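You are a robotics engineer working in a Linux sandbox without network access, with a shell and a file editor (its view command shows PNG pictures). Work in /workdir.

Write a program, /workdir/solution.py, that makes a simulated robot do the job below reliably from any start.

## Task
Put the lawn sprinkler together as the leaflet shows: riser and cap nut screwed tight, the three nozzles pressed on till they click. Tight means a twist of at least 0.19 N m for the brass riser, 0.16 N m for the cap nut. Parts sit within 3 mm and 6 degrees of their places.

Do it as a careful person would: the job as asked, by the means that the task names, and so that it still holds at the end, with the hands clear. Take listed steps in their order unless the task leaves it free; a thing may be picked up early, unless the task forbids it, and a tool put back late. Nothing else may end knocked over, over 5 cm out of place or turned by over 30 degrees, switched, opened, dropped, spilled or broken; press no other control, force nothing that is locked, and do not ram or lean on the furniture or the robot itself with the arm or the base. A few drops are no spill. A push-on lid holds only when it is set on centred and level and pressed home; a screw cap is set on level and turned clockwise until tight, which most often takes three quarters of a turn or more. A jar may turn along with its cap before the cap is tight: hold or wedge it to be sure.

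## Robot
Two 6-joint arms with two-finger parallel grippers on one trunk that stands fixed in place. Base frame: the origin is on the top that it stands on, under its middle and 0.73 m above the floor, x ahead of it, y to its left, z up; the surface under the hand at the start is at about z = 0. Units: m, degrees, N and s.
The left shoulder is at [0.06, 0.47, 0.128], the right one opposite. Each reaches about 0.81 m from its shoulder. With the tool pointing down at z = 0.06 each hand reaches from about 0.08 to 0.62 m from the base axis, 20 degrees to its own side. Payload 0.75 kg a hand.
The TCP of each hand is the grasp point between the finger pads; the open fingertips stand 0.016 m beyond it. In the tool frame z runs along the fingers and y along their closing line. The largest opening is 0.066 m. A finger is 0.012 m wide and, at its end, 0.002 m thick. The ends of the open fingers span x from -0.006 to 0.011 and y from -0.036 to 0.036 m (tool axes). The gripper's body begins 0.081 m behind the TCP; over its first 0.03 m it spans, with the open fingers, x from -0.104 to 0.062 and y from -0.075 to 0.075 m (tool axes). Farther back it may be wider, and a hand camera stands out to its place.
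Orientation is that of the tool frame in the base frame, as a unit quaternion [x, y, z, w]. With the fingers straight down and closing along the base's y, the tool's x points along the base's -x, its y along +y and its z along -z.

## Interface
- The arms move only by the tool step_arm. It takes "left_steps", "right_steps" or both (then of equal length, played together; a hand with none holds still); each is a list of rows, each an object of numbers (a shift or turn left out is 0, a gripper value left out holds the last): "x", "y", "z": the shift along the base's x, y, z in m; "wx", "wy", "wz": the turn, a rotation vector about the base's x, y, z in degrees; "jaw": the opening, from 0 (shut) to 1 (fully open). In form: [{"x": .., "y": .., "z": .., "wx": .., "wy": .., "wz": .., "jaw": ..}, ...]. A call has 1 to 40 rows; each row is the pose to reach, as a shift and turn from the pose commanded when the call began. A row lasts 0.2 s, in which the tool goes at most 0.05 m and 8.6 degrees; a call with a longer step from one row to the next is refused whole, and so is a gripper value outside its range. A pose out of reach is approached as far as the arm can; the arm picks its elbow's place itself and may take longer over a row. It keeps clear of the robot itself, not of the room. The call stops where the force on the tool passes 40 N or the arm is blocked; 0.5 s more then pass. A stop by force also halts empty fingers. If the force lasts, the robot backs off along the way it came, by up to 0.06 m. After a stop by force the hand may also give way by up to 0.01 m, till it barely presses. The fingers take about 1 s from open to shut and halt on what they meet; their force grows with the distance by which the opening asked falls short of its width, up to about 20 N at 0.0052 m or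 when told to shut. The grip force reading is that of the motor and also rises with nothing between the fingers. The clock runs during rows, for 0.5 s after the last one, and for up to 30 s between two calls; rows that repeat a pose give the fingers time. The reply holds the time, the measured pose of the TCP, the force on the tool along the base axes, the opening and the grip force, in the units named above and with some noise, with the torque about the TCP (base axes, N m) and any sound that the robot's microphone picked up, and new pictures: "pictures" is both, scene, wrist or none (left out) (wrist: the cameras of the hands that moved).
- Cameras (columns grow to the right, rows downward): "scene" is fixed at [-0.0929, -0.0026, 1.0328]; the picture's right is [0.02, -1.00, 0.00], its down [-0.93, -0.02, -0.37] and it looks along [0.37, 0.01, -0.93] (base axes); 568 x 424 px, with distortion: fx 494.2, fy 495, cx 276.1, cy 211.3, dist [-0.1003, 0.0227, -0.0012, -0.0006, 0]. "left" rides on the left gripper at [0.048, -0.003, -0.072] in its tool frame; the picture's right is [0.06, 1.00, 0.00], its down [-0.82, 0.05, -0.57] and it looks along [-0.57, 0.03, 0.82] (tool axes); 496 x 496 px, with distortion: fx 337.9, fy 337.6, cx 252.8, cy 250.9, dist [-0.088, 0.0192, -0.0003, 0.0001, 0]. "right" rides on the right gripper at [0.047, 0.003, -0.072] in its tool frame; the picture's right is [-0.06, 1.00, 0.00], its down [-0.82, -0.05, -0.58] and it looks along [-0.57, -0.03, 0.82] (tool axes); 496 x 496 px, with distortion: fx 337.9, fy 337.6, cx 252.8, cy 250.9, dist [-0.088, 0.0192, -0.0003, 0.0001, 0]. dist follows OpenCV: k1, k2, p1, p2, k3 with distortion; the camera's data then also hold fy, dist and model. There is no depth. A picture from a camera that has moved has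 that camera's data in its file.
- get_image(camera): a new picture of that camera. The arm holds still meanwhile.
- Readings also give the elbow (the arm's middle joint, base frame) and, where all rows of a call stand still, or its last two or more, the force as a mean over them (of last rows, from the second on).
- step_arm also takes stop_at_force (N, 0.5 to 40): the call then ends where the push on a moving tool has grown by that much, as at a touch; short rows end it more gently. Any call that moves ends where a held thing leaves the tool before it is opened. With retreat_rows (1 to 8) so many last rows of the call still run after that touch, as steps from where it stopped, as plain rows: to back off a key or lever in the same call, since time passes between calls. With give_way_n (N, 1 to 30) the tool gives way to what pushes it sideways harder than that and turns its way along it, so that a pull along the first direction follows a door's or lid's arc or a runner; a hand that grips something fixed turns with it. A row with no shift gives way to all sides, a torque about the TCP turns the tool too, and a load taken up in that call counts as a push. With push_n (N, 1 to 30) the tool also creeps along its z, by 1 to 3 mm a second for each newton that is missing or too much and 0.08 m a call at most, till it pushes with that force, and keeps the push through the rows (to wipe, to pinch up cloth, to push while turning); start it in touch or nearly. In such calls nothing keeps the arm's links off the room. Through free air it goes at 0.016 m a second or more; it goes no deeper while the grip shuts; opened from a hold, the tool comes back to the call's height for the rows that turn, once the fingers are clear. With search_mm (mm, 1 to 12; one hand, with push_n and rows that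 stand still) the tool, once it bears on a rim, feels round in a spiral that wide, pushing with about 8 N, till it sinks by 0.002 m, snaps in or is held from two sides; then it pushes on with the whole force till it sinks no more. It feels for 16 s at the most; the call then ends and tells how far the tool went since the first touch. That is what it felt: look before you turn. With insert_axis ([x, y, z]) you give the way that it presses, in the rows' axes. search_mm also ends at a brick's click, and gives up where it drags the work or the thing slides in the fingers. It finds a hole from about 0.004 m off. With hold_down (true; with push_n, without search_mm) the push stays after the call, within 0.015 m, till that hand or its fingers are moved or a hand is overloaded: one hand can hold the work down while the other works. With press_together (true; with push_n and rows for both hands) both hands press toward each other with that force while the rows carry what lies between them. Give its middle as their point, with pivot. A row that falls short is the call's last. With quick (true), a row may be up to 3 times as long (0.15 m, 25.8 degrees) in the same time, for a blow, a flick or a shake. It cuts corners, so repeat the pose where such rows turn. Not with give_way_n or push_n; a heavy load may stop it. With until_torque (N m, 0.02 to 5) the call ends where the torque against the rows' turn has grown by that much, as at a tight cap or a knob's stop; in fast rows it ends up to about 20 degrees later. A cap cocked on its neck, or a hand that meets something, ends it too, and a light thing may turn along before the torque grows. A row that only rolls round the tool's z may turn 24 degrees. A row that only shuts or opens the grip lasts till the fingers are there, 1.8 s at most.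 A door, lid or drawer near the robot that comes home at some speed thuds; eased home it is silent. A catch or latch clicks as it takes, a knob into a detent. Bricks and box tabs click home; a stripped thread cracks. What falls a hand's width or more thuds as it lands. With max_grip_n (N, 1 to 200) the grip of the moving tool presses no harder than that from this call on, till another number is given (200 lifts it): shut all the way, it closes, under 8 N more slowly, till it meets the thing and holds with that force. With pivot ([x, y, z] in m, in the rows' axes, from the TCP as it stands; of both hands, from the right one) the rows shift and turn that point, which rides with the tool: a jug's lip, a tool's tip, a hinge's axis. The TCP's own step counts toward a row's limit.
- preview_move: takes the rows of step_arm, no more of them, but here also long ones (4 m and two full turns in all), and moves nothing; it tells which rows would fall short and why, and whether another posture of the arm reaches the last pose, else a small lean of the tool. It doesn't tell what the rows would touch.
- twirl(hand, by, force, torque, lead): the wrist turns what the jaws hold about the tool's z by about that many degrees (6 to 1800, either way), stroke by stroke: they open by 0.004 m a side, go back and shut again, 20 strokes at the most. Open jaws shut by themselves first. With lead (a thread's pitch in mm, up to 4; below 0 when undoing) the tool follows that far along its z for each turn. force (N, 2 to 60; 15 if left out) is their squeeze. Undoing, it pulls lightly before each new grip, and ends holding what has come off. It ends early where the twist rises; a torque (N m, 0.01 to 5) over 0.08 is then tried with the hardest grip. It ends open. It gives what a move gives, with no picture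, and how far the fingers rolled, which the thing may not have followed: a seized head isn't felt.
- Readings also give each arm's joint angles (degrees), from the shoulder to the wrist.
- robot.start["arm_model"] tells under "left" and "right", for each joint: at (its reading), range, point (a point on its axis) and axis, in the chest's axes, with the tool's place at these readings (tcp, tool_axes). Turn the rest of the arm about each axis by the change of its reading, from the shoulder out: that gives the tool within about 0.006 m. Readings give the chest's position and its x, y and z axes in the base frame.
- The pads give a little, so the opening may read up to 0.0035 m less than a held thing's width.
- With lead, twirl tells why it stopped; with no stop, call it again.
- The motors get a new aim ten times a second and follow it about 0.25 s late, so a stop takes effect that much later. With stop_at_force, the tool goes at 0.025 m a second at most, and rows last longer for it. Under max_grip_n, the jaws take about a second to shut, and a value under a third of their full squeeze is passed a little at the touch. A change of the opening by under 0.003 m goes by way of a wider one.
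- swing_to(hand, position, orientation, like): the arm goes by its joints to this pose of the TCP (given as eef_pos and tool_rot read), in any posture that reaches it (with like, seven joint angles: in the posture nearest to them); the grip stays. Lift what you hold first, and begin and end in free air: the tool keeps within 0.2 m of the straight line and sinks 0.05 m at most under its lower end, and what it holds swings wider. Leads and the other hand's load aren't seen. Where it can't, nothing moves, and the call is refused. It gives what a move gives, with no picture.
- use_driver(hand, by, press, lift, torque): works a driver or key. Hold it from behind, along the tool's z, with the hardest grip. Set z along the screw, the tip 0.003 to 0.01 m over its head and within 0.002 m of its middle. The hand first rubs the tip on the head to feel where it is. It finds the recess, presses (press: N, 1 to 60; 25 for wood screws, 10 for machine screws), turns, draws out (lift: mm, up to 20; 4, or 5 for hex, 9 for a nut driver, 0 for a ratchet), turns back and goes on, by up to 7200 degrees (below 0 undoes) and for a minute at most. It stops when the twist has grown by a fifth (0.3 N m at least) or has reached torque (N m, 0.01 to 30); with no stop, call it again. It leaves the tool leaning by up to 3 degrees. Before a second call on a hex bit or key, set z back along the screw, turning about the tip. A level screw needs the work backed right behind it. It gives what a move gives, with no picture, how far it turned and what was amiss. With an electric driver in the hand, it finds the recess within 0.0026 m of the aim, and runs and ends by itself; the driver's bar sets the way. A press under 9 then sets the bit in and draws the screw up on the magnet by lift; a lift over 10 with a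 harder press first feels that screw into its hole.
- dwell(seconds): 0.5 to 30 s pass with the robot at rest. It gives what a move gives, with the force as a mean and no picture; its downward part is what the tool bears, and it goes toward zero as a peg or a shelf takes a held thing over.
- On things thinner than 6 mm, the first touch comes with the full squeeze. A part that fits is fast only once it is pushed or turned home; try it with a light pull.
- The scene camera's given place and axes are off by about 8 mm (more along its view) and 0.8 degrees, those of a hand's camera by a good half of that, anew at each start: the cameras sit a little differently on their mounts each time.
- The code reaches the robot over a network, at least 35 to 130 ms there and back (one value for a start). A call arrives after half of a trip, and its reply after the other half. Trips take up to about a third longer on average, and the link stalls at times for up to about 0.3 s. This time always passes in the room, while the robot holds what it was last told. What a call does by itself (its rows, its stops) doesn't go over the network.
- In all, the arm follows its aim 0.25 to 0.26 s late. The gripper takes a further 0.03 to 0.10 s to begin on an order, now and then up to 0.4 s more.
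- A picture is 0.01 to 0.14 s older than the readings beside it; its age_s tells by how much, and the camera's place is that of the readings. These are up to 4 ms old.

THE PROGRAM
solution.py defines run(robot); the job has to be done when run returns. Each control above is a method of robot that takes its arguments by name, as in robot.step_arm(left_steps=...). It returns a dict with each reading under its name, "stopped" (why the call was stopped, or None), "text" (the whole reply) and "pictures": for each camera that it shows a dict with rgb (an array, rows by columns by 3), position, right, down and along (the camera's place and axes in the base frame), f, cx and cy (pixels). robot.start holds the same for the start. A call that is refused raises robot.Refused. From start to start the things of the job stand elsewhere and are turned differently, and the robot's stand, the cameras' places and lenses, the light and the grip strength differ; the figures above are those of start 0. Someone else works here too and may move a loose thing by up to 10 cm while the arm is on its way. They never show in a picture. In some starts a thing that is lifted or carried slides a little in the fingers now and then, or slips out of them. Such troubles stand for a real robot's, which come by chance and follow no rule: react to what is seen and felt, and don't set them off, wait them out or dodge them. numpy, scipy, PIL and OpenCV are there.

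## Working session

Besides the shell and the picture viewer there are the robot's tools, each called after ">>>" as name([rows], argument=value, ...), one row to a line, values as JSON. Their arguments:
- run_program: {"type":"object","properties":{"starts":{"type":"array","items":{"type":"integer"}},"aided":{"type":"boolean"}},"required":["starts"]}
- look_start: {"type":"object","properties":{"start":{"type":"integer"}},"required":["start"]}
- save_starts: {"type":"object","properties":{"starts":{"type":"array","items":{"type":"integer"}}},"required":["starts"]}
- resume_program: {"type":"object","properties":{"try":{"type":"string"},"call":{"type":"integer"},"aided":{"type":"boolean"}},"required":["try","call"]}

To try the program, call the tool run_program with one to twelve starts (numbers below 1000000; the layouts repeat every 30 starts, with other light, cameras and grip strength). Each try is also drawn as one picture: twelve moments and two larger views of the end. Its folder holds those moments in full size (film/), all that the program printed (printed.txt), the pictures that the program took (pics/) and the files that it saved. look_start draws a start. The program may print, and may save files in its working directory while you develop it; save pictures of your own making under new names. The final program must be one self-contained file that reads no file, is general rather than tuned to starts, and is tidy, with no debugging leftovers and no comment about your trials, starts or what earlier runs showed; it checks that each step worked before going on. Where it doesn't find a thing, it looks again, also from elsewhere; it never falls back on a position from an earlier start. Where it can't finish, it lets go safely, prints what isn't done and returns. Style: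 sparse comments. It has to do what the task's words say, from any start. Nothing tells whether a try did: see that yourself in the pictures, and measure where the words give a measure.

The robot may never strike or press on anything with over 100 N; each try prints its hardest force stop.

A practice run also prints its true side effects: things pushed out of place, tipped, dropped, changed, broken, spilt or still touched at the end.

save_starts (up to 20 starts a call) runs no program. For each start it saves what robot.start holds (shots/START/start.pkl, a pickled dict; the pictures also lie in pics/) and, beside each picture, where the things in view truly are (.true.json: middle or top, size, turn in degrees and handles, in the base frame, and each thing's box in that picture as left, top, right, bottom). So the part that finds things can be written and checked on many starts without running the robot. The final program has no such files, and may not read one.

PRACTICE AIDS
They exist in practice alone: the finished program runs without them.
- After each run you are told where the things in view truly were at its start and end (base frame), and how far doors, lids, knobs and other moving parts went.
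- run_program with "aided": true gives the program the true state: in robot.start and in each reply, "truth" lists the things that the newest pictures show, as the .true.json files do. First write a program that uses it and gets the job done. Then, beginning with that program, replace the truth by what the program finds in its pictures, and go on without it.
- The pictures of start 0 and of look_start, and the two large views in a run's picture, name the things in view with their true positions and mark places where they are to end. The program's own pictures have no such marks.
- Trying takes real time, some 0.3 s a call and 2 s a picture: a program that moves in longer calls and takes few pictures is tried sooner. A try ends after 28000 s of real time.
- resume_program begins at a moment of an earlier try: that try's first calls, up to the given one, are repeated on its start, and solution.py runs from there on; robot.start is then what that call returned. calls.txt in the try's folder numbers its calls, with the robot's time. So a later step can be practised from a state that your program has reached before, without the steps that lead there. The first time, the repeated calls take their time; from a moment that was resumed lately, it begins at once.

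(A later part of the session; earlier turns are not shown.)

```bash
cd /workdir && cat src/10_geometry.py src/20_shapes.py src/30_vision.py
```

```text
"""Assembles the lawn sprinkler. Lengths are in metres and angles in degrees unless a name says otherwise."""
import cv2
import numpy as np
from numpy.linalg import inv, norm
from scipy.optimize import least_squares

MM = 0.001
BOARD = 0.012
UP = np.array([0.0, 0.0, 1.0])
DOWN = np.diag([-1.0, 1.0, -1.0])


class Failure(Exception):
    """A step did not work out."""


# ---------------------------------------------------------------- geometry

def unit(v):
    return v / (norm(v, axis=-1, keepdims=True) + 1e-12)


def rot(x=0.0, y=0.0, z=0.0):
    return cv2.Rodrigues(np.radians([float(x), float(y), float(z)]))[0]


def rotvec(R):
    v = np.array([R[2, 1] - R[1, 2], R[0, 2] - R[2, 0], R[1, 0] - R[0, 1]])
    return unit(v) * np.degrees(np.arctan2(norm(v), np.trace(R) - 1))


def pose(p=(0, 0, 0), R=np.eye(3)):
    T = np.eye(4)
    T[:3, :3], T[:3, 3] = R, p
    return T


def apply(T, X):
    return X @ T[:3, :3].T + T[:3, 3]


def raised(T, dz):
    return pose(UP * dz) @ T


def tilt(a, b=UP):
    return np.degrees(np.arctan2(norm(np.cross(a, b)), a @ b))


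def bearing(v):
    return np.degrees(np.arctan2(v[1], v[0]))


def wrap(angle, period=360):
    return (angle + period / 2) % period - period / 2


def turning(a, b):
    """The shortest turn from direction a to direction b."""
    return rot(*unit(np.cross(a, b)) * tilt(a, b))


def upright(T, p):
    return pose(p, turning(T[:3, 2], UP) @ T[:3, :3])


def leaning(angle, towards):
    return rot(z=towards) @ rot(y=angle)


# ---------------------------------------------------------------- kinematics

SHOULDER = {'left': np.array([0.06, 0.47, 0.128]), 'right': np.array([0.06, -0.47, 0.128])}
LINKS = np.array([[0, 0, 0], [59.55, 0, 300], [0, 0, 200], [0, 0, 100], [0, 0, 104.7], [0, 0, 95]]) * MM
AXES = np.eye(3)[[2, 1, 1, 2, 1, 2]]
LOWEST = np.array([-150, -75, 27, -110, 14, -172])
HIGHEST = np.array([150, 66, 150, 110, 120, 172])


def chain(q):
    """Tool pose from the shoulder, with each joint's place and axis."""
    p, R, places, axes = np.zeros(3), np.eye(3), [], []
    for angle, axis, link in zip(q, AXES, LINKS):
        places.append(p)
        axes.append(R @ axis)
        R = R @ rot(*axis * angle)
        p = p + R @ link
    return pose(p, R), np.array(places), np.array(axes)


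def jacobian(q, point=(0, 0, 0)):
    """Shift of a point on the tool and turn of the tool, per degree of each joint."""
    T, places, axes = chain(q)
    return np.vstack([np.radians(np.cross(axes, apply(T, np.array(point)) - places).T), axes.T])


def joints_for(T):
    """Elbow-up joint angles for a tool pose given from the shoulder, or None."""
    upper, fore, hand = norm(LINKS[1]), LINKS[2, 2] + LINKS[3, 2], LINKS[4, 2] + LINKS[5, 2]
    wrist = T[:3, 3] - hand * T[:3, 2]
    cosine = (wrist @ wrist - upper ** 2 - fore ** 2) / (2 * upper * fore)
    if abs(cosine) > 1:
        return None
    bend, crank = np.arccos(cosine), np.arctan2(LINKS[1, 0], LINKS[1, 2])
    lift = np.arctan2(norm(wrist[:2]), wrist[2]) - np.arctan2(fore * np.sin(bend), upper + fore * cosine)
    q = np.r_[bearing(wrist), np.degrees([lift - crank, bend + crank])]
    M = leaning(q[1] + q[2], q[0]).T @ T[:3, :3]
    return np.r_[q, bearing(M[:, 2]), np.degrees(np.arccos(min(M[2, 2], 1))), bearing([-M[2, 0], M[2, 1]])]


def difference(goal, T):
    return np.r_[goal[:3, 3] - T[:3, 3], rotvec(goal[:3, :3] @ T[:3, :3].T)]


def read_joints(side, reply):
    """The rounded joint readings, refined by the finer reading of the tool's pose."""
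    q = np.delete(reply[side + '_joint angles'], 2) * ([-1, 1, 1, -1, 1, -1] if side == 'left' else 1.0)
    quat = np.array(reply[side + '_tool_rot'])
    R = rot(*unit(quat[:3]) * 2 * np.degrees(np.arctan2(norm(quat[:3]), quat[3])))
    error = difference(pose(reply[side + '_eef_pos'] - SHOULDER[side], R), chain(q)[0])
    weight = 1 / np.repeat([0.1 * MM, 0.046], 3)
    J = jacobian(q) * weight[:, None]
    return q + np.linalg.solve(J.T @ J + np.eye(6) / 0.04 ** 2, J.T @ (error * weight))


# ---------------------------------------------------------------- the parts

class Shape:
    """A body of revolution. The profile is (radius, height) in mm, counter-clockwise."""

    def __init__(self, profile, creases=(), hidden=()):
        self.profile = np.array(profile) * MM
        self.creases, self.hidden = creases, hidden
        self.sides = np.roll(self.profile, -1, 0) - self.profile
        self.normals = unit(self.sides[:, ::-1] * [1, -1])
        self.radius, self.height = self.profile.max(0)
        corners = np.round(self.profile * 1e4).astype(np.int32) + np.int32([0, 4])
        corners[corners[:, 0] == 0, 0] = -10
        solid = cv2.fillPoly(np.zeros(corners.max(0)[::-1] + 5, np.uint8), [corners], 1)
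        self.solid = cv2.erode(solid, np.ones((5, 5), np.uint8)) > 0
        around = np.radians(np.arange(0, 360, 15))
        self.rings = np.stack([np.c_[r * np.cos(around), r * np.sin(around), around * 0 + z] for r, z in self.profile])

    def blocks(self, X, directions):
        reach = np.linspace(0, 1, 40)[1:, None] ** 1.5 * np.hypot(2 * self.radius, self.height)
        Y = (X[:, None] + directions[:, None] * reach) * 1e4
        rows = np.clip(Y[..., 2] + 4.5, 0, self.solid.shape[0] - 1).astype(int)
        columns = np.minimum(np.hypot(Y[..., 0], Y[..., 1]) + 0.5, self.solid.shape[1] - 1).astype(int)
        return self.solid[rows, columns].any(1)

    def edges(self, eye, spacing):
        """Visible edge points, their tangents, and whether each is on the outline."""
        away, above = np.hypot(eye[0], eye[1]) + 1e-9, eye[2]
        points, tangents, grazing = [], [], []
        for i, (r, z) in enumerate(self.profile):
            before, after = self.normals[i - 1], self.normals[i]
            if r > 0 and i not in self.hidden:
                count = max(12, int(2 * np.pi * r / spacing))
                f = (np.arange(count) + 0.5) * 2 * np.pi / count
                one, two = [n[0] * (away * np.cos(f) - r) + n[1] * (above - z) > 0 for n in (before, after)]
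                graze = (one ^ two) & (before[0] * after[1] > before[1] * after[0])
                keep = graze | (one & two & (i in self.creases))
                f = f[keep]
                points.append(np.c_[r * np.cos(f), r * np.sin(f), f * 0 + z])
                tangents.append(np.c_[-np.sin(f), np.cos(f), f * 0])
                grazing.append(graze[keep])
            cosine = (after[0] * r - after[1] * (above - z)) / (after[0] * away) if after[0] > 0.05 else 2
            if abs(cosine) < 1:
                count = max(1, round(norm(self.sides[i]) * away / norm(eye) / spacing))
                along = self.profile[i] + self.sides[i] * (np.arange(count)[:, None] + 0.5) / count
                for sign in (1, -1):
                    plane = np.array([[cosine, sign * np.sqrt(1 - cosine ** 2), 0], UP])
                    points.append(along @ plane)
                    tangents.append(np.tile(unit(self.sides[i]) @ plane, (count, 1)))
                    grazing.append(np.ones(count, bool))
        R = rot(z=bearing(eye))
        X, tangents, grazing = np.vstack(points) @ R.T, np.vstack(tangents) @ R.T, np.concatenate(grazing)
        back = unit(eye - X)
        seen = ~self.blocks(X, back)
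        return X[seen], tangents[seen], (grazing & ~self.blocks(X, -back))[seen]


class Part:
    """A kind of part: its shapes with their offsets, its colour, and the band (mm) where it is gripped."""

    def __init__(self, name, colour, shape, band=None, extras=()):
        self.name, self.colour, self.shape = name, colour, shape
        self.band = np.array(band or (0, 0)) * MM
        self.pieces = [(shape, np.zeros(3)), *extras]
        self.points = np.vstack([s.rings.reshape(-1, 3) + offset for s, offset in self.pieces])
        self.slices = np.array([np.vstack(pair) + offset for s, offset in self.pieces for pair in zip(s.rings, s.rings[1:])])
        self.width, self.height = 2 * shape.radius, shape.height
        self.round = not extras

    def core(self, X):
        """For points on the surface, points deep inside the same piece."""
        offsets = np.array([offset for _, offset in self.pieces])
        nearest = offsets[np.argmin(norm(X[:, None] - offsets, axis=2), 1)]
        return nearest + UP * np.clip(X[:, 2:], 0.2 * self.height, 0.8 * self.height)

    def edges(self, eye, spacing):
        found = [(offset, *s.edges(eye - offset, spacing)) for s, offset in self.pieces]
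        return [np.concatenate(column) for column in zip(*[(X + offset, t, o) for offset, X, t, o in found])]


SPIGOTS = [rot(z=angle)[:, 0] * 80 * MM for angle in (0, 120, 240)]
SPIGOT_SHAPE = Shape([(0, 0), (9.3, 0), (9.3, 12.7), (4.6, 12.7), (4.6, 22), (0, 22)], (2, 3, 4))

FOOT = Part('foot', 'green', Shape([(0, 0), (82, 0), (82, 4.5), (20.9, 24), (20.9, 43.5), (10.25, 43.5),
                                    (10.25, 20), (0, 20)], (4, 5), (3, 6)))
SCREEN = Part('grit screen', 'blue', Shape([(0, 0), (9.7, 0), (9.7, 17.4), (14.46, 17.4), (14.46, 26.5),
                                            (8.65, 26.5), (8.65, 3), (0, 3)], (4, 5), (6,)), (18, 26.5))
RISER = Part('brass riser', 'gold', Shape([(22, 0), (25.5, 0), (25.5, 25), (6.87, 29.9), (6.87, 66.9), (4.82, 69.3),
                                            (4.82, 76.7), (3.92, 79), (0, 79), (0, 20), (22, 20)], (2, 3, 4, 7), (1, 10)),
             (3, 24))
BUSH = Part('bearing bush', 'white', Shape([(7.47, 0), (13.9, 0), (13.9, 12.1), (7.47, 12.1)], (0, 1, 2, 3)), (2, 12))
ROTOR = Part('rotor', 'gold', Shape([(7.1, 0), (17.9, 0), (17.9, 24.7), (7.1, 24.7)], (2, 3)), (13, 24.7),
             [(SPIGOT_SHAPE, offset) for offset in SPIGOTS])
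NUT = Part('cap nut', 'gold', Shape([(6, 0), (14, 0), (14.9, 1.5), (14.9, 14), (12.3, 18.6), (7, 21), (0, 22.3),
                                      (0, 12), (6, 12)], (0, 3), (8,)), (2, 13))
NOZZLE = Part('nozzle', 'red', Shape([(4.9, 0), (8.85, 0), (8.85, 12.3), (4.43, 23.7), (1.15, 23.7), (1.15, 10),
                                      (4.9, 10)], (0, 4), (5, 6)), (2, 12.3))
HUB = Part('hub', 'gold', ROTOR.shape)
SPIGOT = Part('spigot', 'gold', SPIGOT_SHAPE)
CONNECTOR = Part('hose connector', 'gold', Shape([(0, 0), (13, 0), (13, 50), (0, 50)]))


# ---------------------------------------------------------------- pictures

MOUNT = {'left': pose(np.array([47.4, -2.7, -71.6]) * MM, rot(-28.06, -26.42, 83.61)),
         'right': pose(np.array([47.4, 2.9, -71.3]) * MM, rot(-26.86, -28.50, 90.19))}
# One finger as its camera sees it, in the tool frame, with y counted from its inner face.
FINGER_OUTLINE = np.array([[14.3, 12.7, -10], [9.59, 0.04, 15.59], [-0.7, -0.08, 15.29], [-9.68, 2.4, -10]]) * MM
FINGER_HULL = np.array([[10, 0, 16], [-1, 0, 16], [10, 2, 15], [-1, 2, 15], [24, 0, -62], [-31, 7, -72],
                        [24, 40, -62], [-31, 42, -72]]) * MM


def fingers(points, width):
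    return np.array([(points + [0, width / 2, 0]) * [1, sign, 1] for sign in (1, -1)])


class View:
    """A picture from a hand's camera. Its pose follows the arm's calibration."""

    grids = {}

    def __init__(self, arm, picture):
        self.arm, self.q, self.width, self.rgb = arm, arm.q, arm.width, picture['rgb']
        self.focus = np.array([picture['f'], picture.get('fy', picture['f'])])
        self.centre = np.array([picture['cx'], picture['cy']])
        self.dist = np.array(picture.get('dist', np.zeros(5)))
        self.size = np.array(self.rgb.shape[1::-1])
        self.log = cv2.GaussianBlur(np.log(self.rgb.astype(np.float32) + 12), (0, 0), 0.7)
        if arm.side not in self.grids:
            K = np.array([[self.focus[0], 0, self.centre[0]], [0, self.focus[1], self.centre[1]], [0, 0, 1]])
            uv = np.indices(self.size).T.reshape(-1, 1, 2).astype(np.float32)
            rays = cv2.undistortPointsIter(uv, K, self.dist, None, None, (cv2.TERM_CRITERIA_COUNT, 10, 0))
            self.grids[arm.side] = rays.reshape(*self.size[::-1], 2)
        self.grid = self.grids[arm.side]
        self.update()

    def update(self):
        self.tool = self.arm.tool(self.q)
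        self.camera = self.tool @ self.arm.mount
        self.eye = self.camera[:3, 3]
        self.hidden = self.cover(apply(self.tool, fingers(FINGER_HULL, self.width)), 4)

    def flat(self, X):
        P = (X - self.eye) @ self.camera[:3, :3]
        return P[..., :2] / np.maximum(P[..., 2:], 0.002)

    def pixels(self, X):
        xy = np.clip(self.flat(X), -3, 3)
        x, y, (k1, k2, p1, p2, k3) = xy[..., 0], xy[..., 1], self.dist
        r = x * x + y * y
        skew = np.stack([2 * p1 * x * y + p2 * (r + 2 * x * x), p1 * (r + 2 * y * y) + 2 * p2 * x * y], -1)
        return (xy * (1 + r * (k1 + r * (k2 + r * k3)))[..., None] + skew) * self.focus + self.centre

    def on_plane(self, uv, z):
        """Where the rays of these pixels meet a level plane."""
        u, v = np.clip(np.round(uv).astype(int), 0, self.size - 1).T
        ray = self.grid[v, u] @ self.camera[:3, :2].T + self.camera[:3, 2]
        return self.eye + ray * (z - self.eye[2]) / np.minimum(ray[..., 2:], -1e-3)

    def cover(self, clouds, margin):
        """The pixels that these convex clouds of points cover."""
        canvas = np.zeros((800, 800), np.uint8)
        for cloud in clouds:
            cv2.fillConvexPoly(canvas, cv2.convexHull(np.int32(np.clip(self.flat(cloud), -40, 40) * 350 + 400.5)), 1)
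        canvas = cv2.dilate(canvas, np.ones((2 * margin + 1,) * 2, np.uint8))
        return cv2.remap(canvas, self.grid * 350 + 400, None, cv2.INTER_NEAREST) > 0

    def shows(self, X, margin=3):
        uv = self.pixels(X)
        u, v = np.clip(uv.astype(int), 0, self.size - 1).T
        return ((uv > margin) & (uv < self.size - 1 - margin)).all(-1) & ~self.hidden[v, u]

    def across(self, X, tangents):
        uv = self.pixels(X)
        return uv, unit(self.pixels(X + tangents * 0.1 * MM) - uv)[:, ::-1] * [1, -1]

    def silhouette(self, part, T, margin=0):
        canvas = np.zeros(self.size[::-1], np.uint8)
        for points in np.int32(self.pixels(apply(T, part.slices)) * 8):
            cv2.fillConvexPoly(canvas, cv2.convexHull(points), 1, shift=3)
        return (cv2.dilate(canvas, np.ones((2 * margin + 1,) * 2, np.uint8)) if margin else canvas) > 0

    def colour(self, name):
        """How surely each pixel has this colour, from 0 to 1."""
        r, g, b = (self.log - self.arm.cast).transpose(2, 0, 1)
        if name == 'white':
            size = int(0.008 * self.focus[0] / max(self.eye[2], 0.08)) * 2 + 1
            light = (g + b) / 2
            brighter = cv2.morphologyEx(light, cv2.MORPH_TOPHAT, cv2.getStructuringElement(cv2.MORPH_ELLIPSE, (size, size)))
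            nearby = cv2.dilate(cv2.medianBlur(brighter, 5), np.ones((size, size), np.uint8))
            score = np.minimum((brighter - np.maximum(0.07, 0.35 * nearby - 0.04)) / 0.08, (0.24 - np.hypot(r - g, g - b)) / 0.08)
        elif name == 'gold':
            score = np.minimum((g - b - 0.39) / 0.15, (0.32 - abs(r - g - 0.25)) / 0.1)
        else:
            score = {'green': g - 0.6 * r - 0.4 * b - 0.08, 'red': r - 1.4 * g + 0.4 * b - 0.22,
                     'blue': b - 0.5 * (r + g) - 0.2}[name] / 0.15
        return np.clip(score, 0, 1)

    def blobs(self, colour, known=()):
        """Patches of this colour that the known things do not explain: place on the bench, diameter and outline."""
        mask = (self.colour(colour) > 0.5) & ~self.hidden
        for thing in known:
            if thing.part.colour == colour and (thing.middle - self.eye) @ self.camera[:3, 2] > 0.05:
                mask &= ~self.silhouette(thing.part, thing.pose, 6)
        mask = cv2.morphologyEx(np.uint8(mask), cv2.MORPH_CLOSE, np.ones((3, 3), np.uint8))
        found = []
        for outline in cv2.findContours(mask, cv2.RETR_EXTERNAL, cv2.CHAIN_APPROX_NONE)[0]:
            moments = cv2.moments(outline)
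            if moments['m00'] > 30:
                point = self.on_plane(np.array([moments['m10'], moments['m01']]) / moments['m00'], 0.02)
                scale = (point - self.eye) @ self.camera[:3, 2] / self.focus[0]
                found.append((point, (2 * np.sqrt(moments['m00'] / np.pi) + 1) * scale, outline))
        return found


def sample(image, uv):
    return cv2.remap(image, uv.astype(np.float32), None, cv2.INTER_LINEAR, borderValue=(np.nan,) * 3)


def edge_offsets(image, uv, normals, outline, reach):
    """Distance along each normal to the nearest strong edge, and how clear that edge is."""
    steps = np.arange(-reach - 1, reach + 1.01, 0.5)
    line, along = uv[:, None] + normals[:, None] * steps[:, None], (normals[:, ::-1] * [-1, 1])[:, None]
    values = sum(sample(image, line + k * along) for k in (-1.5, 0, 1.5)) / 3
    change = np.nan_to_num(values[:, 4:] - values[:, :-4])
    light = change.mean(2)
    hue = norm(change - light[..., None], axis=2)
    strength, steps = np.where(outline[:, None], np.hypot(0.15 * light, hue), np.hypot(light, 2 * hue)), steps[2:-2]
    before, here, after = strength[:, :-2], strength[:, 1:-1], strength[:, 2:]
    peak = (here >= before) & (here > after) & (before > 0) & (after > 0)
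    best = np.arange(len(uv)), np.argmax(peak * here * np.exp(-0.8 * (steps[1:-1] / reach) ** 2), 1)
    fine = 0.25 * (before - after) / np.minimum(before - 2 * here + after, -1e-9)
    return steps[1:-1][best[1]] + np.clip(fine[best], -0.25, 0.25), np.clip((here * peak)[best] / 0.06 - 0.33, 0, 1)


def colour_offsets(image, uv, normals, reach):
    """Distance along each outward normal to where the part's colour ends, and how clearly it ends."""
    steps = np.arange(-reach - 4, reach + 5.0)
    values, n = sample(image, uv[:, None] + normals[:, None] * steps[:, None]), len(steps)
    drop = np.nan_to_num(sum(values[:, 4 - k:n - 4 - k] - values[:, 4 + k:n - 4 + k] for k in (1, 2, 4)) / 3)
    best = np.argmax(drop * np.exp(-0.5 * (steps[4:-4] / reach) ** 2), 1)
    return steps[4:-4][best], np.clip(drop[np.arange(len(uv)), best] * 2 - 0.5, 0, 1)


def fit(views, part, guess, doubt, rough=(), fine=(6, 4, 2.5, 2), axes=np.eye(3), held=False):
    """Moves the guessed pose till the part's edges lie on those in the pictures.

    doubt: how far the guess may be off, in mm along and degrees about the axes. rough, fine: search widths in
    pixels, for the border of the part's colour and for sharp edges. Returns the share of edges found and the pose.
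    """
    T, spread = guess, np.array(doubt) * np.repeat([MM, 1], 3)
    masks = [np.where(view.hidden & (not held), np.float32('nan'), np.float32(1)) for view in views]
    colours = [view.colour(part.colour) * mask for view, mask in zip(views, masks)] if rough else masks
    logs = [view.log * mask[..., None] for view, mask in zip(views, masks)]
    share = 0.0
    for stage, reach in enumerate([*rough, *fine]):
        J, offsets, clear = [], [], []
        by_colour = stage < len(rough)
        for view, colour, log in zip(views, colours, logs):
            eye = apply(inv(T), view.eye)
            local, tangents, outline = part.edges(eye, norm(eye) / view.focus[0] * 4)
            X = apply(T, local)
            between = held and abs(apply(inv(view.tool), X)[:, 1]) < view.width / 2 + 0.003
            keep = (view.shows(X) | between) & (outline | (not by_colour))
            if keep.sum() < 8:
                continue
            X, local, outline = X[keep], local[keep], outline[keep]
            uv, normals = view.across(X, tangents[keep] @ T[:3, :3].T)
            if by_colour:
                inner = view.pixels(apply(T, part.core(local)))
                normals *= np.sign(((uv - inner) * normals).sum(1))[:, None]
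            offset, weight = (colour_offsets(colour, uv, normals, reach) if by_colour
                              else edge_offsets(log, uv, normals, outline, reach))
            moves = [*axes.T, *(np.radians(np.cross(axis, X - T[:3, 3])) for axis in axes.T)]
            J.append(np.stack([((view.pixels(X + 1e-5 * m) - uv) * normals).sum(1) * 1e5 for m in moves], 1))
            offsets.append(offset)
            clear.append(weight)
        if not J:
            return 0.0, T
        J, offsets, clear = np.vstack(J), np.concatenate(offsets), np.concatenate(clear)
        home, step = (difference(guess, T).reshape(2, 3) @ axes).ravel(), np.zeros(6)
        for k in range(6):
            scale = max(2 if by_colour else 0.6, reach * 0.6 ** (k + 1 - by_colour))
            weight = clear / (1 + ((offsets - J @ step) / scale) ** 2) ** 2 / (9 if by_colour else 1)
            step = np.linalg.solve(J.T @ (J * weight[:, None]) + np.diag(spread ** -2.0),
                                   J.T @ (weight * offsets) + home / spread ** 2)
        share = np.mean(clear * (abs(offsets - J @ step) < (3 if by_colour else 1)))
        T = pose(T[:3, 3] + axes @ step[:3], rot(*axes @ step[3:]) @ T[:3, :3])
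    return share, T


def best(scored):
    return max(scored, key=lambda item: item[0])


def patch(view, part, point, known):
    """The pixels of the part's colour that belong to whatever lies near this point."""
    blobs = [blob for blob in view.blobs(part.colour, known) if norm(blob[0] - point) < 0.13]
    canvas = np.zeros(view.size[::-1], np.uint8)
    if blobs:
        main = best((min(blob[1], part.width) - 0.4 * norm(blob[0] - point), blob) for blob in blobs)[1]
        for place, _, outline in blobs:
            if norm(place - main[0]) < (0.012 if part.round else 0.105):
                cv2.fillPoly(canvas, [outline], 1)
    return canvas > 0


def attitudes(part):
    if not part.round:
        tilts = [np.eye(3)] + [rot(*rot(z=angle)[:, 0] * 12) for angle in range(0, 360, 60)]
        return [R @ rot(z=angle) for R in tilts for angle in range(0, 120, 6)]
    counts = {angle: max(1, round(18 * np.sin(np.radians(angle)))) for angle in range(0, 181, 18)}
    return [leaning(angle, 360 * k / count) for angle, count in counts.items() for k in range(count)]


def recognise(views, part, point, known):
    """How well the part can explain two views of this point, in any attitude; and its pose."""
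    def middle(mask):
        moments = cv2.moments(np.uint8(mask), True)
        return np.array([moments['m10'], moments['m01']]) / max(moments['m00'], 1)

    def drawn(what, T):
        return [view.silhouette(what, T) & ~view.hidden for view in views]

    def overlap(T):
        return np.mean([np.count_nonzero(a & b) / np.count_nonzero(a | b) for a, b in zip(drawn(part, T), masks)])

    def centred(T):
        centre = apply(T, UP * part.height / 2)
        J = np.vstack([(view.pixels(centre + np.eye(3) * MM) - view.pixels(centre)).T for view in views])
        off = np.concatenate([aim - middle(mask) for aim, mask in zip(middles, drawn(body, T))])
        return pose(np.linalg.solve(J.T @ J + 0.01 * np.eye(3), J.T @ off) * MM) @ T

    def judged(guess, doubt):
        share, T = fit(views, part, guess, doubt, (8, 4) if part.colour != 'white' else (), (8, 5, 3, 2.5))
        lowest = apply(T, part.points)[:, 2].min()
        return share + overlap(T) - 30 * max(0, -0.005 - lowest) - 5 * max(0, lowest - BOARD - 0.005), T

    body, inward = part if part.round else HUB, pose(UP * -0.35 * part.height)
    masks = [patch(view, part, point, known) for view in views]
    if not all(mask.any() for mask in masks):
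        return 0.0, None
    middles = [middle(patch(view, body, point, known)) for view in views]
    start = centred(centred(pose(point) @ inward))
    guesses = [start @ inv(inward) @ pose(R=R) @ inward for R in attitudes(part)]
    ranked, varied = sorted(map(centred, guesses) if part.round else guesses, key=overlap, reverse=True), []
    for T in ranked[:40]:
        if all(tilt(T[:3, 2], other[:3, 2]) > (30 if part.round else 5) for other in varied):
            varied.append(T)
    score, T = best(judged(T, (4, 4, 4, 12, 12, 12)) for T in varied[:7] + [start, guesses[-1]] * part.round)
    if part is BUSH and T[2, 2] < 0:
        T = T @ pose(UP * part.height, DOWN)
    level = BOARD * (start[2, 3] > BOARD / 2)
    standing, S = best(judged(upright(T, [*p[:2], level]), (4, 4, 0.5, 0.2, 0.2, 3)) for p in (start[:3, 3], T[:3, 3]))
    if standing > score - (0.25 if tilt(T[:3, 2]) < 8 else 0.08):
        score, T = max(score, standing), S
    return score, pose(T[:3, 3], leaning(tilt(T[:3, 2]), bearing(T[:3, 2]))) if part.round else T


def find_fingers(views):
    """Where the tool point lies in the camera's frame, from the outline of the dark open fingers."""
    view = views[0]
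    bright = np.median([v.log.mean(2) for v in views], 0).astype(np.float32)
    corners = apply(view.tool, fingers(FINGER_OUTLINE, view.width))
    points, tangents = [], []
    for sign, finger in zip((1, -1), corners):
        for a, b, count in zip(finger, finger[1:], (14, 8, 14)):
            points.append(a + (b - a) * np.linspace(0.1, 0.9, count)[:, None])
            tangents.append(np.tile(sign * unit(b - a), (count, 1)))
    X = np.vstack(points)
    normals = view.across(X, np.vstack(tangents))[1]
    shift = np.zeros(3)
    for span, gap in ((16, 6), (4, 3), (1, 1.5), (0.3, 1)):
        shifts = shift + (np.indices((13, 13, 13)).reshape(3, -1).T - 6) / 6 * span * MM
        uv = view.pixels(X + shifts[:, None])
        contrast = np.nan_to_num(sample(bright, uv - gap * normals) - sample(bright, uv + gap * normals))
        shift = shifts[np.argmax(np.minimum(contrast, 1.2).mean(1))]
    return apply(inv(view.camera), view.tool[:3, 3] + shift)
```

```bash
cd /workdir && cat src/40_arm.py src/50_bench.py
```

```text
# ---------------------------------------------------------------- the arms

JAW = 0.066
# Likely size of the errors: joint zeros, camera shift, camera turn, shoulder shift.
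ERROR_SIZE = np.r_[2, 0.5, 0.6, 3, 2, 3, [6 * MM] * 3, [0.35] * 3, [2 * MM] * 3]


def friction(q):
    """How far friction holds each joint behind its command."""
    return np.array([0.14, 0.2 + 1.3 * norm(chain(q)[0][:2, 3]), 0.36, 0.24, 0.23, 0.2])


class Arm:
    """One arm, moved in true coordinates with its calibration and the friction of its joints allowed for.

    command: the pose last commanded. sag: by how much each joint's command leads it, apart from friction.
    """

    def __init__(self, robot, side):
        self.robot, self.side = robot, side
        self.heard, self.cast, self.elbow_room = [], np.zeros(3, np.float32), 0.04
        self.read(robot.start)
        self.command, self.sag, self.synchronised = chain(self.q)[0], np.zeros(6), False
        self.calibrate(np.zeros(15))

    def calibrate(self, errors):
        self.errors, self.zeros, self.base = errors, errors[:6], SHOULDER[self.side] + errors[12:]
        self.mount = pose(errors[6:9]) @ MOUNT[self.side] @ pose(R=rot(*errors[9:12]))

    def read(self, reply):
        self.reply, self.q, self.width = reply, read_joints(self.side, reply), reply[self.side + '_grip_width']
        self.heard += [line for line in reply.get('text', '').splitlines() if line.startswith('heard')]
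        return reply

    @property
    def aim(self):
        aim = joints_for(self.command)
        return self.q if aim is None else self.q + wrap(aim - self.q)

    @property
    def clicked(self):
        return any('snap' in sound or 'click' in sound for sound in self.heard)

    @property
    def lag(self):
        return self.aim - self.sag - self.q

    def tool(self, q=None):
        return pose(self.base) @ chain((self.q if q is None else q) + self.zeros)[0]

    def solve(self, T, slack=0):
        """Joint readings for a true tool pose; None if they come within the slack of a limit."""
        q = joints_for(pose(-self.base) @ T)
        if q is None:
            return None
        q = q - self.zeros
        q[5] = wrap(q[5])
        free = (q > LOWEST + slack).all() and (q < HIGHEST - slack).all()
        return q if free and self.elbow_out(q) < self.elbow_room - slack * MM else None

    def elbow_out(self, q):
        """How far the upper arm swings out sideways from the shoulder, where there may be a wall."""
        return np.sign(self.base[1]) * LINKS[1, 2] * np.sin(np.radians(q[1])) * np.sin(np.radians(q[0]))

    def synchronise(self):
        """Makes the commanded pose known, by commanding the present one outright. Only in free air."""
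        at = {name: self.reply[f'{self.side}_{name}'] for name in ('eef_pos', 'tool_rot', 'joint angles')}
        self.command, self.synchronised = chain(self.q)[0], True
        self.read(self.robot.swing_to(hand=self.side, position=at['eef_pos'], orientation=at['tool_rot'],
                                      like=at['joint angles']))

    def send(self, poses, width=None, **options):
        """Commands these poses in turn; returns the reason if the move was stopped."""
        for first in range(0, len(poses), 40):
            batch = poses[first:first + 40]
            rows = [dict(zip(('x', 'y', 'z', 'wx', 'wy', 'wz'), difference(T, self.command).tolist())) for T in batch]
            if width is not None:
                rows[0]['jaw'] = float(np.clip(width / JAW, 0, 1))
            lead = (self.command - chain(self.q)[0])[:3, 3]
            stopped = self.read(self.robot.step_arm(**{self.side + '_steps': rows}, **options))['stopped']
            if stopped:
                self.command, self.synchronised = pose(lead * ('torque' in stopped)) @ chain(self.q)[0], False
                return stopped
            self.command = batch[-1]
        return None

    def rest(self, rows=1, **options):
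        return self.send([self.command] * rows, **options)

    def steer(self, aims, **options):
        """Commands these joint angles in turn."""
        poses = [self.command]
        for a, b in zip([self.aim, *aims], aims):
            step = difference(chain(b)[0], poses[-1])
            count = int(max(norm(step[:3]) / 0.046, norm(step[3:]) / (8 if abs(b - a)[:5].max() > 1e-6 else 23))) + 1
            poses += [chain(a + (b - a) * (i + 1) / count)[0] for i in range(count)]
        return self.send(poses[1:], **options)

    def play(self, waypoints, width=None, pace=1.0, touching=False, **options):
        """Goes through the joint waypoints; returns the reason if the move was stopped."""
        start = q = self.q
        aims, lag = [], np.clip(self.lag, -friction(q), friction(q))
        for target in waypoints:
            change, band = target - q, friction(target)
            heading = np.sign(change) * (abs(change) > 0.04)
            lag = np.where(heading, heading * band, lag)
            count = int(max(norm(jacobian(q)[:3] @ change) / 0.036, abs(change).max() / 7) / pace) + 1
            aims += [q + change * (i + 1) / count + lag + self.sag for i in range(count)]
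            q = target
        stopped = self.steer(aims, width=width, **options)
        if not stopped and not touching:
            moved = ((self.q - start) * heading > 0.2) | (abs(change) > 2)
            self.sag = self.sag + self.lag - np.where(moved, heading * band, np.clip(self.lag, -band, band))
        return stopped

    def line(self, goal, **options):
        """Goes straight to a pose nearby."""
        T = self.tool()
        step = difference(goal, T)
        count = int(norm(step[:3]) / 0.012) + 1
        between = [pose(T[:3, 3] + step[:3] * f, rot(*step[3:] * f) @ T[:3, :3]) for f in np.arange(1, count + 1) / count]
        waypoints = [q for q in (self.solve(T, -6) for T in between) if q is not None]
        if not waypoints:
            raise Failure('a pose is out of reach')
        return self.play(waypoints, **options)

    def miss(self, goal, tip):
        T = self.tool()
        return np.r_[apply(goal, tip) - apply(T, tip), difference(goal, T)[3:]]

    def nudge(self, goal, tip, **options):
        """One small step to the goal. The wrist stands in for big joints that would have to reverse a little."""
        weight = 1 / np.array([0.25 * MM, 0.25 * MM, 0.7 * MM, 0.45, 0.45, 1.5])
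        J, error = jacobian(self.q + self.zeros, tip) * weight[:, None], self.miss(goal, tip) * weight
        change, free = np.linalg.solve(J, error), np.ones(6, bool)
        for backward in ([0, 0.5, 0.35, 0.6, 0, 0.8], [0.04, 0.4, 0.3, 0.5, 0.1, 0.8]):
            free &= abs(change) > np.where(change * self.lag < 0, backward, [0, 0, 0, 0.35, 0, 0.3])
            change = np.zeros(6)
            if free.any():
                change[free] = np.linalg.lstsq(J[:, free], error, rcond=None)[0]
        return self.play([self.q + change * np.where(change * self.lag < 0, 0.7, 1)], **options)

    def approach(self, goal, tip, way=UP, side=0.7, tries=3):
        """Comes to the goal in shrinking steps against this direction, and corrects sideways to within so many mm."""
        for _ in range(12):
            error = self.miss(goal, tip)[:3]
            left = -error @ way
            off = norm(error + left * way)
            if -2.5 * MM < left < 1.0 * MM:
                tries -= 1
                if off < side * MM or tries < 0:
                    break
            stay = max(0.45 * left - 1.2 * MM, 0) if left > 0 else left * (left > -2.5 * MM)
            stay = left if off > 3 * MM + 0.4 * left and left > 0 else stay
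            target = pose(way * stay) @ goal
            if self.line(target) if norm(self.miss(target, tip)[:3]) > 0.02 else self.nudge(target, tip):
                raise Failure('the hand met something: ' + self.reply['stopped'])
            self.trace(goal, tip, way)

    def sink(self, goal, tip, give=0.005):
        """Goes down to the goal, or till the hand stays so far behind what it is asked."""
        behind = 0
        for _ in range(24):
            above = -self.miss(goal, tip)[2]
            if above < 0.7 * MM or behind > give:
                break
            asked = min(0.004, above + 0.5 * MM) + behind
            if self.nudge(raised(goal, above - asked), tip, touching=True):
                break
            behind = max(0, asked - above - self.miss(goal, tip)[2])
            self.trace(goal, tip, UP)

    def push(self, depth, tip):
        return self.steer([self.aim + np.linalg.solve(jacobian(self.q, tip), [0, 0, -depth, 0, 0, 0])])

    def relax(self):
        self.steer([self.q + self.sag])

    def resists(self):
        """Whether what the hand grips stays down under a light pull."""
        height, lever = self.tool()[2, 3], np.degrees(jacobian(self.q)[2]) * [0, 1, 1, 0, 0, 0]
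        self.steer([self.q + self.sag + np.sign(lever) * friction(self.q) + 1.5 * lever])
        risen = self.tool()[2, 3] - height
        self.log('pull', risen, self.reply[self.side + '_ft_force'])
        self.relax()
        return risen < 0.004

    def roll(self, angle, step=7, **options):
        count, aim = int(abs(angle) / step) + 1, self.aim
        return self.steer([aim + np.eye(6)[5] * angle * (i + 1) / count for i in range(count)], **options)

    def twist(self):
        """The torque with which the hand turns clockwise."""
        readings = []
        for _ in range(3):
            self.rest()
            readings.append(-self.tool()[:3, 2] @ self.reply[self.side + '_ft_torque'])
        return np.mean(readings)

    def grip(self, width):
        self.rest(width=width)
        for _ in range(4):
            before = self.width
            if abs(before - width) < 0.7 * MM:
                break
            self.rest()
            if abs(self.width - before) < 0.2 * MM:
                break

    def look(self):
        self.rest(pictures='wrist')
        return View(self, self.reply['pictures'][self.side])


def calibrate(arms, sightings, tips, foot):
    """Fits the arms' errors to sightings of the level foot and of the fingers. Returns the foot's place and the misfit."""
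    def residuals(x):
        for arm, errors in zip(arms, x[2:].reshape(-1, 15)):
            arm.calibrate(errors * ERROR_SIZE)
        out = []
        for arm, q, seen in sightings:
            T = arm.tool(q) @ arm.mount @ seen
            out += [(apply(T, UP * 0.02) - [*x[:2], BOARD + 0.02]) / (0.5 * MM), T[:2, 2] / np.radians(0.15)]
        out += [apply(arm.mount, tip) / (0.3 * MM) for arm, tip in tips.items()]
        return np.concatenate([*out, x[2:]])

    start = np.concatenate([foot[:2], *[arm.errors / ERROR_SIZE for arm in arms]])
    x = least_squares(residuals, start, loss='soft_l1', f_scale=2, x_scale='jac', max_nfev=20).x
    misfit = abs(residuals(x)[:5 * len(sightings)]).max()
    return np.array([*x[:2], BOARD]), misfit


# ---------------------------------------------------------------- the bench

TIP = 0.016
BACK_OFF = 0.04


class Thing:
    def __init__(self, part, T):
        self.part, self.pose = part, T

    @property
    def middle(self):
        return apply(self.pose, UP * self.part.band.mean())

    def columns(self):
        """Upright cylinders (x, y, radius, top) that enclose it."""
        rings = np.array([[*offset[:2], z, r] for shape, offset in self.part.pieces for r, z in shape.profile if r > 0]
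                         + [[*offset[:2] * f, 0.012, 0.016] for _, offset in self.part.pieces[1:] for f in (0.4, 0.7)])
        centres = apply(self.pose, rings[:, :3])
        return np.c_[centres[:, :2], rings[:, 3], centres[:, 2] + rings[:, 3] * norm(self.pose[:2, 2])]


def hand_points(width):
    """Points on the fingers, their rail, the blocks on either side of it and the wrist, in the tool frame."""
    finger = [[4.5 + side * (5.2 + back * (0.18 if side > 0 else 0.35)), thick * (2 + 0.42 * back), 16 - back]
              for back in (0, 6, 14, 24, 36, 50, 65, 80) for side in (-1, 0, 1) for thick in (0, 1)]
    body = [[x, y, -81] for x in (-25, 0, 23) for y in np.linspace(-75, 75, 7)]
    body += [[x, y, z] for x, z in ((-104, -135), (-104, -104), (-86, -94), (-55, -104)) for y in (-24, 0, 24)]
    body += [[x, y, z] for x, z in ((38, -68), (52, -64), (62, -74)) for y in (-16, 16)]
    body += [[x, y, z] for x in (-38, 38) for y in (-38, 38) for z in (-140, -200)]
    return np.vstack([*fingers(np.array(finger) * MM, width), np.array(body) * MM])


class Bench:
    """What stands where: the board with the foot at its middle, what is round the board, and the parts.

    squeeze: by how much the berth given to the furniture is cut, to get at a part that lies close to it.
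    """

    def __init__(self):
        self.centre = np.array([0.36, 0.0, BOARD])
        self.loose, self.fitted, self.squeeze = [], [], 0.0

    @property
    def things(self):
        return self.loose + self.fitted

    def ground(self, X, margin=0.0):
        return BOARD * (abs(X[..., :2] - self.centre[:2]) < np.array([0.14, 0.35]) + margin).all(-1)

    def furniture(self, X, margin=0.0):
        """Height of the leaflet behind the board, the basket and tins to its right, and the camera's stand."""
        x, y, margin = X[..., 0] - self.centre[0], X[..., 1] - self.centre[1], margin - self.squeeze
        leaflet = np.clip((x - 0.15 + margin) / 0.36, 0, 0.28) * (abs(y - 0.01) < 0.26 + 2 * margin)
        basket = (abs(x + 0.04) < 0.12 + margin) * (y < -0.405 + margin) * np.where(y < -0.44, 0.102, 0.088)
        tins = (x > 0.245 - margin) * (y < -0.37 + margin) * np.where(y < -0.47, 0.108, 0.068)
        stand = 1.0 * (np.hypot(X[..., 0] - 0.03, X[..., 1]) < 0.045 + margin)
        return np.max([leaflet, basket, tins, stand], 0)

    def obstacles(self, ignore=()):
        return np.vstack([[0, 0, 0, 0]] + [t.columns() for t in self.things if t not in ignore])

    def clearance(self, X, columns, margin):
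        """The least height of these points over whatever is below them or within the margin beside them."""
        low, high = X[:, :2].min(0) - margin, X[:, :2].max(0) + margin
        columns = columns[((columns[:, :2] + columns[:, 2:3] > low) & (columns[:, :2] - columns[:, 2:3] < high)).all(1)]
        over = np.hypot(X[:, :1] - columns[:, 0], X[:, 1:2] - columns[:, 1]) < columns[:, 2] + margin
        tops = np.maximum((over * columns[:, 3]).max(1, initial=0), self.furniture(X, margin))
        return (X[:, 2] - np.maximum(np.where(tops > 0, tops + margin / 2, 0), self.ground(X, margin))).min()

    def cost(self, arm, poses, points, columns):
        """How awkward it is for the hand to pass through these poses; infinite if it cannot."""
        joints = [arm.solve(T, 2) for T in poses]
        if any(q is None for q in joints) or np.ptp(joints, axis=0).max() > 45:
            return np.inf
        X = np.vstack([apply(T, points) for T in poses])
        if self.clearance(X, columns, 0.003) < 0.0008:
            return np.inf
        tight = sum(self.clearance(X, columns, margin) < 0.0008 for margin in (0.007, 0.014))
        q = np.array(joints)
        return 2 * tight + (max(0, 45 - q[:, 2].min()) / 16) ** 2 + (q[0, 3] / 45) ** 2 + (q[0, 5] / 120) ** 2

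    def free_spots(self, radius, ignore):
        """Level places with room for a part, each with the distance to what stands nearest."""
        columns, around = self.obstacles(ignore), np.array([rot(z=angle)[:, 0] for angle in range(0, 360, 30)])
        for x in np.arange(0.15, 0.47, 0.02):
            for y in np.arange(-0.32, 0.4, 0.03):
                ring = [x, y, 0] + around * (radius + 0.02)
                room = (np.hypot(columns[:, 0] - x, columns[:, 1] - y) - columns[:, 2]).min() - radius
                if room > 0.025 and np.ptp(self.ground(ring)) == 0 and not self.furniture(ring, 0.03).any():
                    yield np.array([x, y, self.ground(ring)[0]]), room

    def route(self, arm, goal, points, floor):
        """Joint waypoints to the goal that keep these points clear of everything, and over the floor between."""
        def lifted(q, height):
            T = arm.tool(q)
            inward = unit((arm.base - T[:3, 3]) * [1, 1, 0])
            for pull in np.arange(0, 0.2, 0.01):
                higher = arm.solve(pose(inward * pull) @ raised(T, max(0, height - apply(T, points)[:, 2].min())))
                if higher is not None:
                    higher[5] = q[5] + wrap(higher[5] - q[5])
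                    return higher
            return q

        def room(a, b):
            count = int(max(norm(jacobian(a)[:3] @ (b - a)) / 0.012, abs(b - a).max() / 6)) + 2
            return min(min(self.clearance(apply(arm.tool(q), points), columns, 0.01), arm.elbow_room + 0.025 - arm.elbow_out(q))
                       for q in np.linspace(a, b, count))

        columns, options = self.obstacles(), []
        near = norm(arm.tool(goal)[:3, 3] - arm.tool()[:3, 3]) < 0.03 and abs(goal - arm.q).max() < 25
        for height in [0.0] * int(near) + [floor + extra for extra in (0, 0.02, 0.045, 0.075, 0.11, 0.15)]:
            way = [arm.q, lifted(arm.q, height), lifted(goal, height), goal]
            middle = lifted((way[1] + way[2]) / 2, height)
            way = [*way[:2], middle, *way[2:]]
            ends = min(room(*way[:2]) - min(room(arm.q, arm.q), 0), room(*way[3:]) - min(room(goal, goal), 0)) + 0.012
            options.append((min(room(*way[1:3]), room(*way[2:4]), ends), way))
            if options[-1][0] >= 0.011:
                break
        way = max(options, key=lambda option: option[0])[1]
        return [b for a, b in zip(way, way[1:]) if abs(b - a).max() > 0.01] or [goal]


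def grip_frame(part, lean, centred=False):
    """The tool's pose in the part's frame. With lean above 0 the fingers point away from the hand's camera."""
    (low, high), cosine, sine = part.band, np.cos(np.radians(lean)), abs(np.sin(np.radians(lean)))
    steep = abs(lean) > 30
    depth = max((high - low) / 2 * max(abs(cosine), 0.8), 0.0045 if steep else 0.0055)
    level = min(low + depth * cosine + 0.0052 * sine, high - 0.0025) if cosine > 0 else (low + high) / 2
    return pose(UP * level, rot(y=-lean) @ DOWN) @ pose([0 if centred else -0.0045 if steep else -0.0035, 0, depth - TIP])


def backed(T, distance=BACK_OFF):
    return T @ pose(UP * -distance)


def spun(T, angle):
    return T @ pose(R=rot(z=angle))


def opening(part):
    return min(part.width + 0.016, JAW)
```

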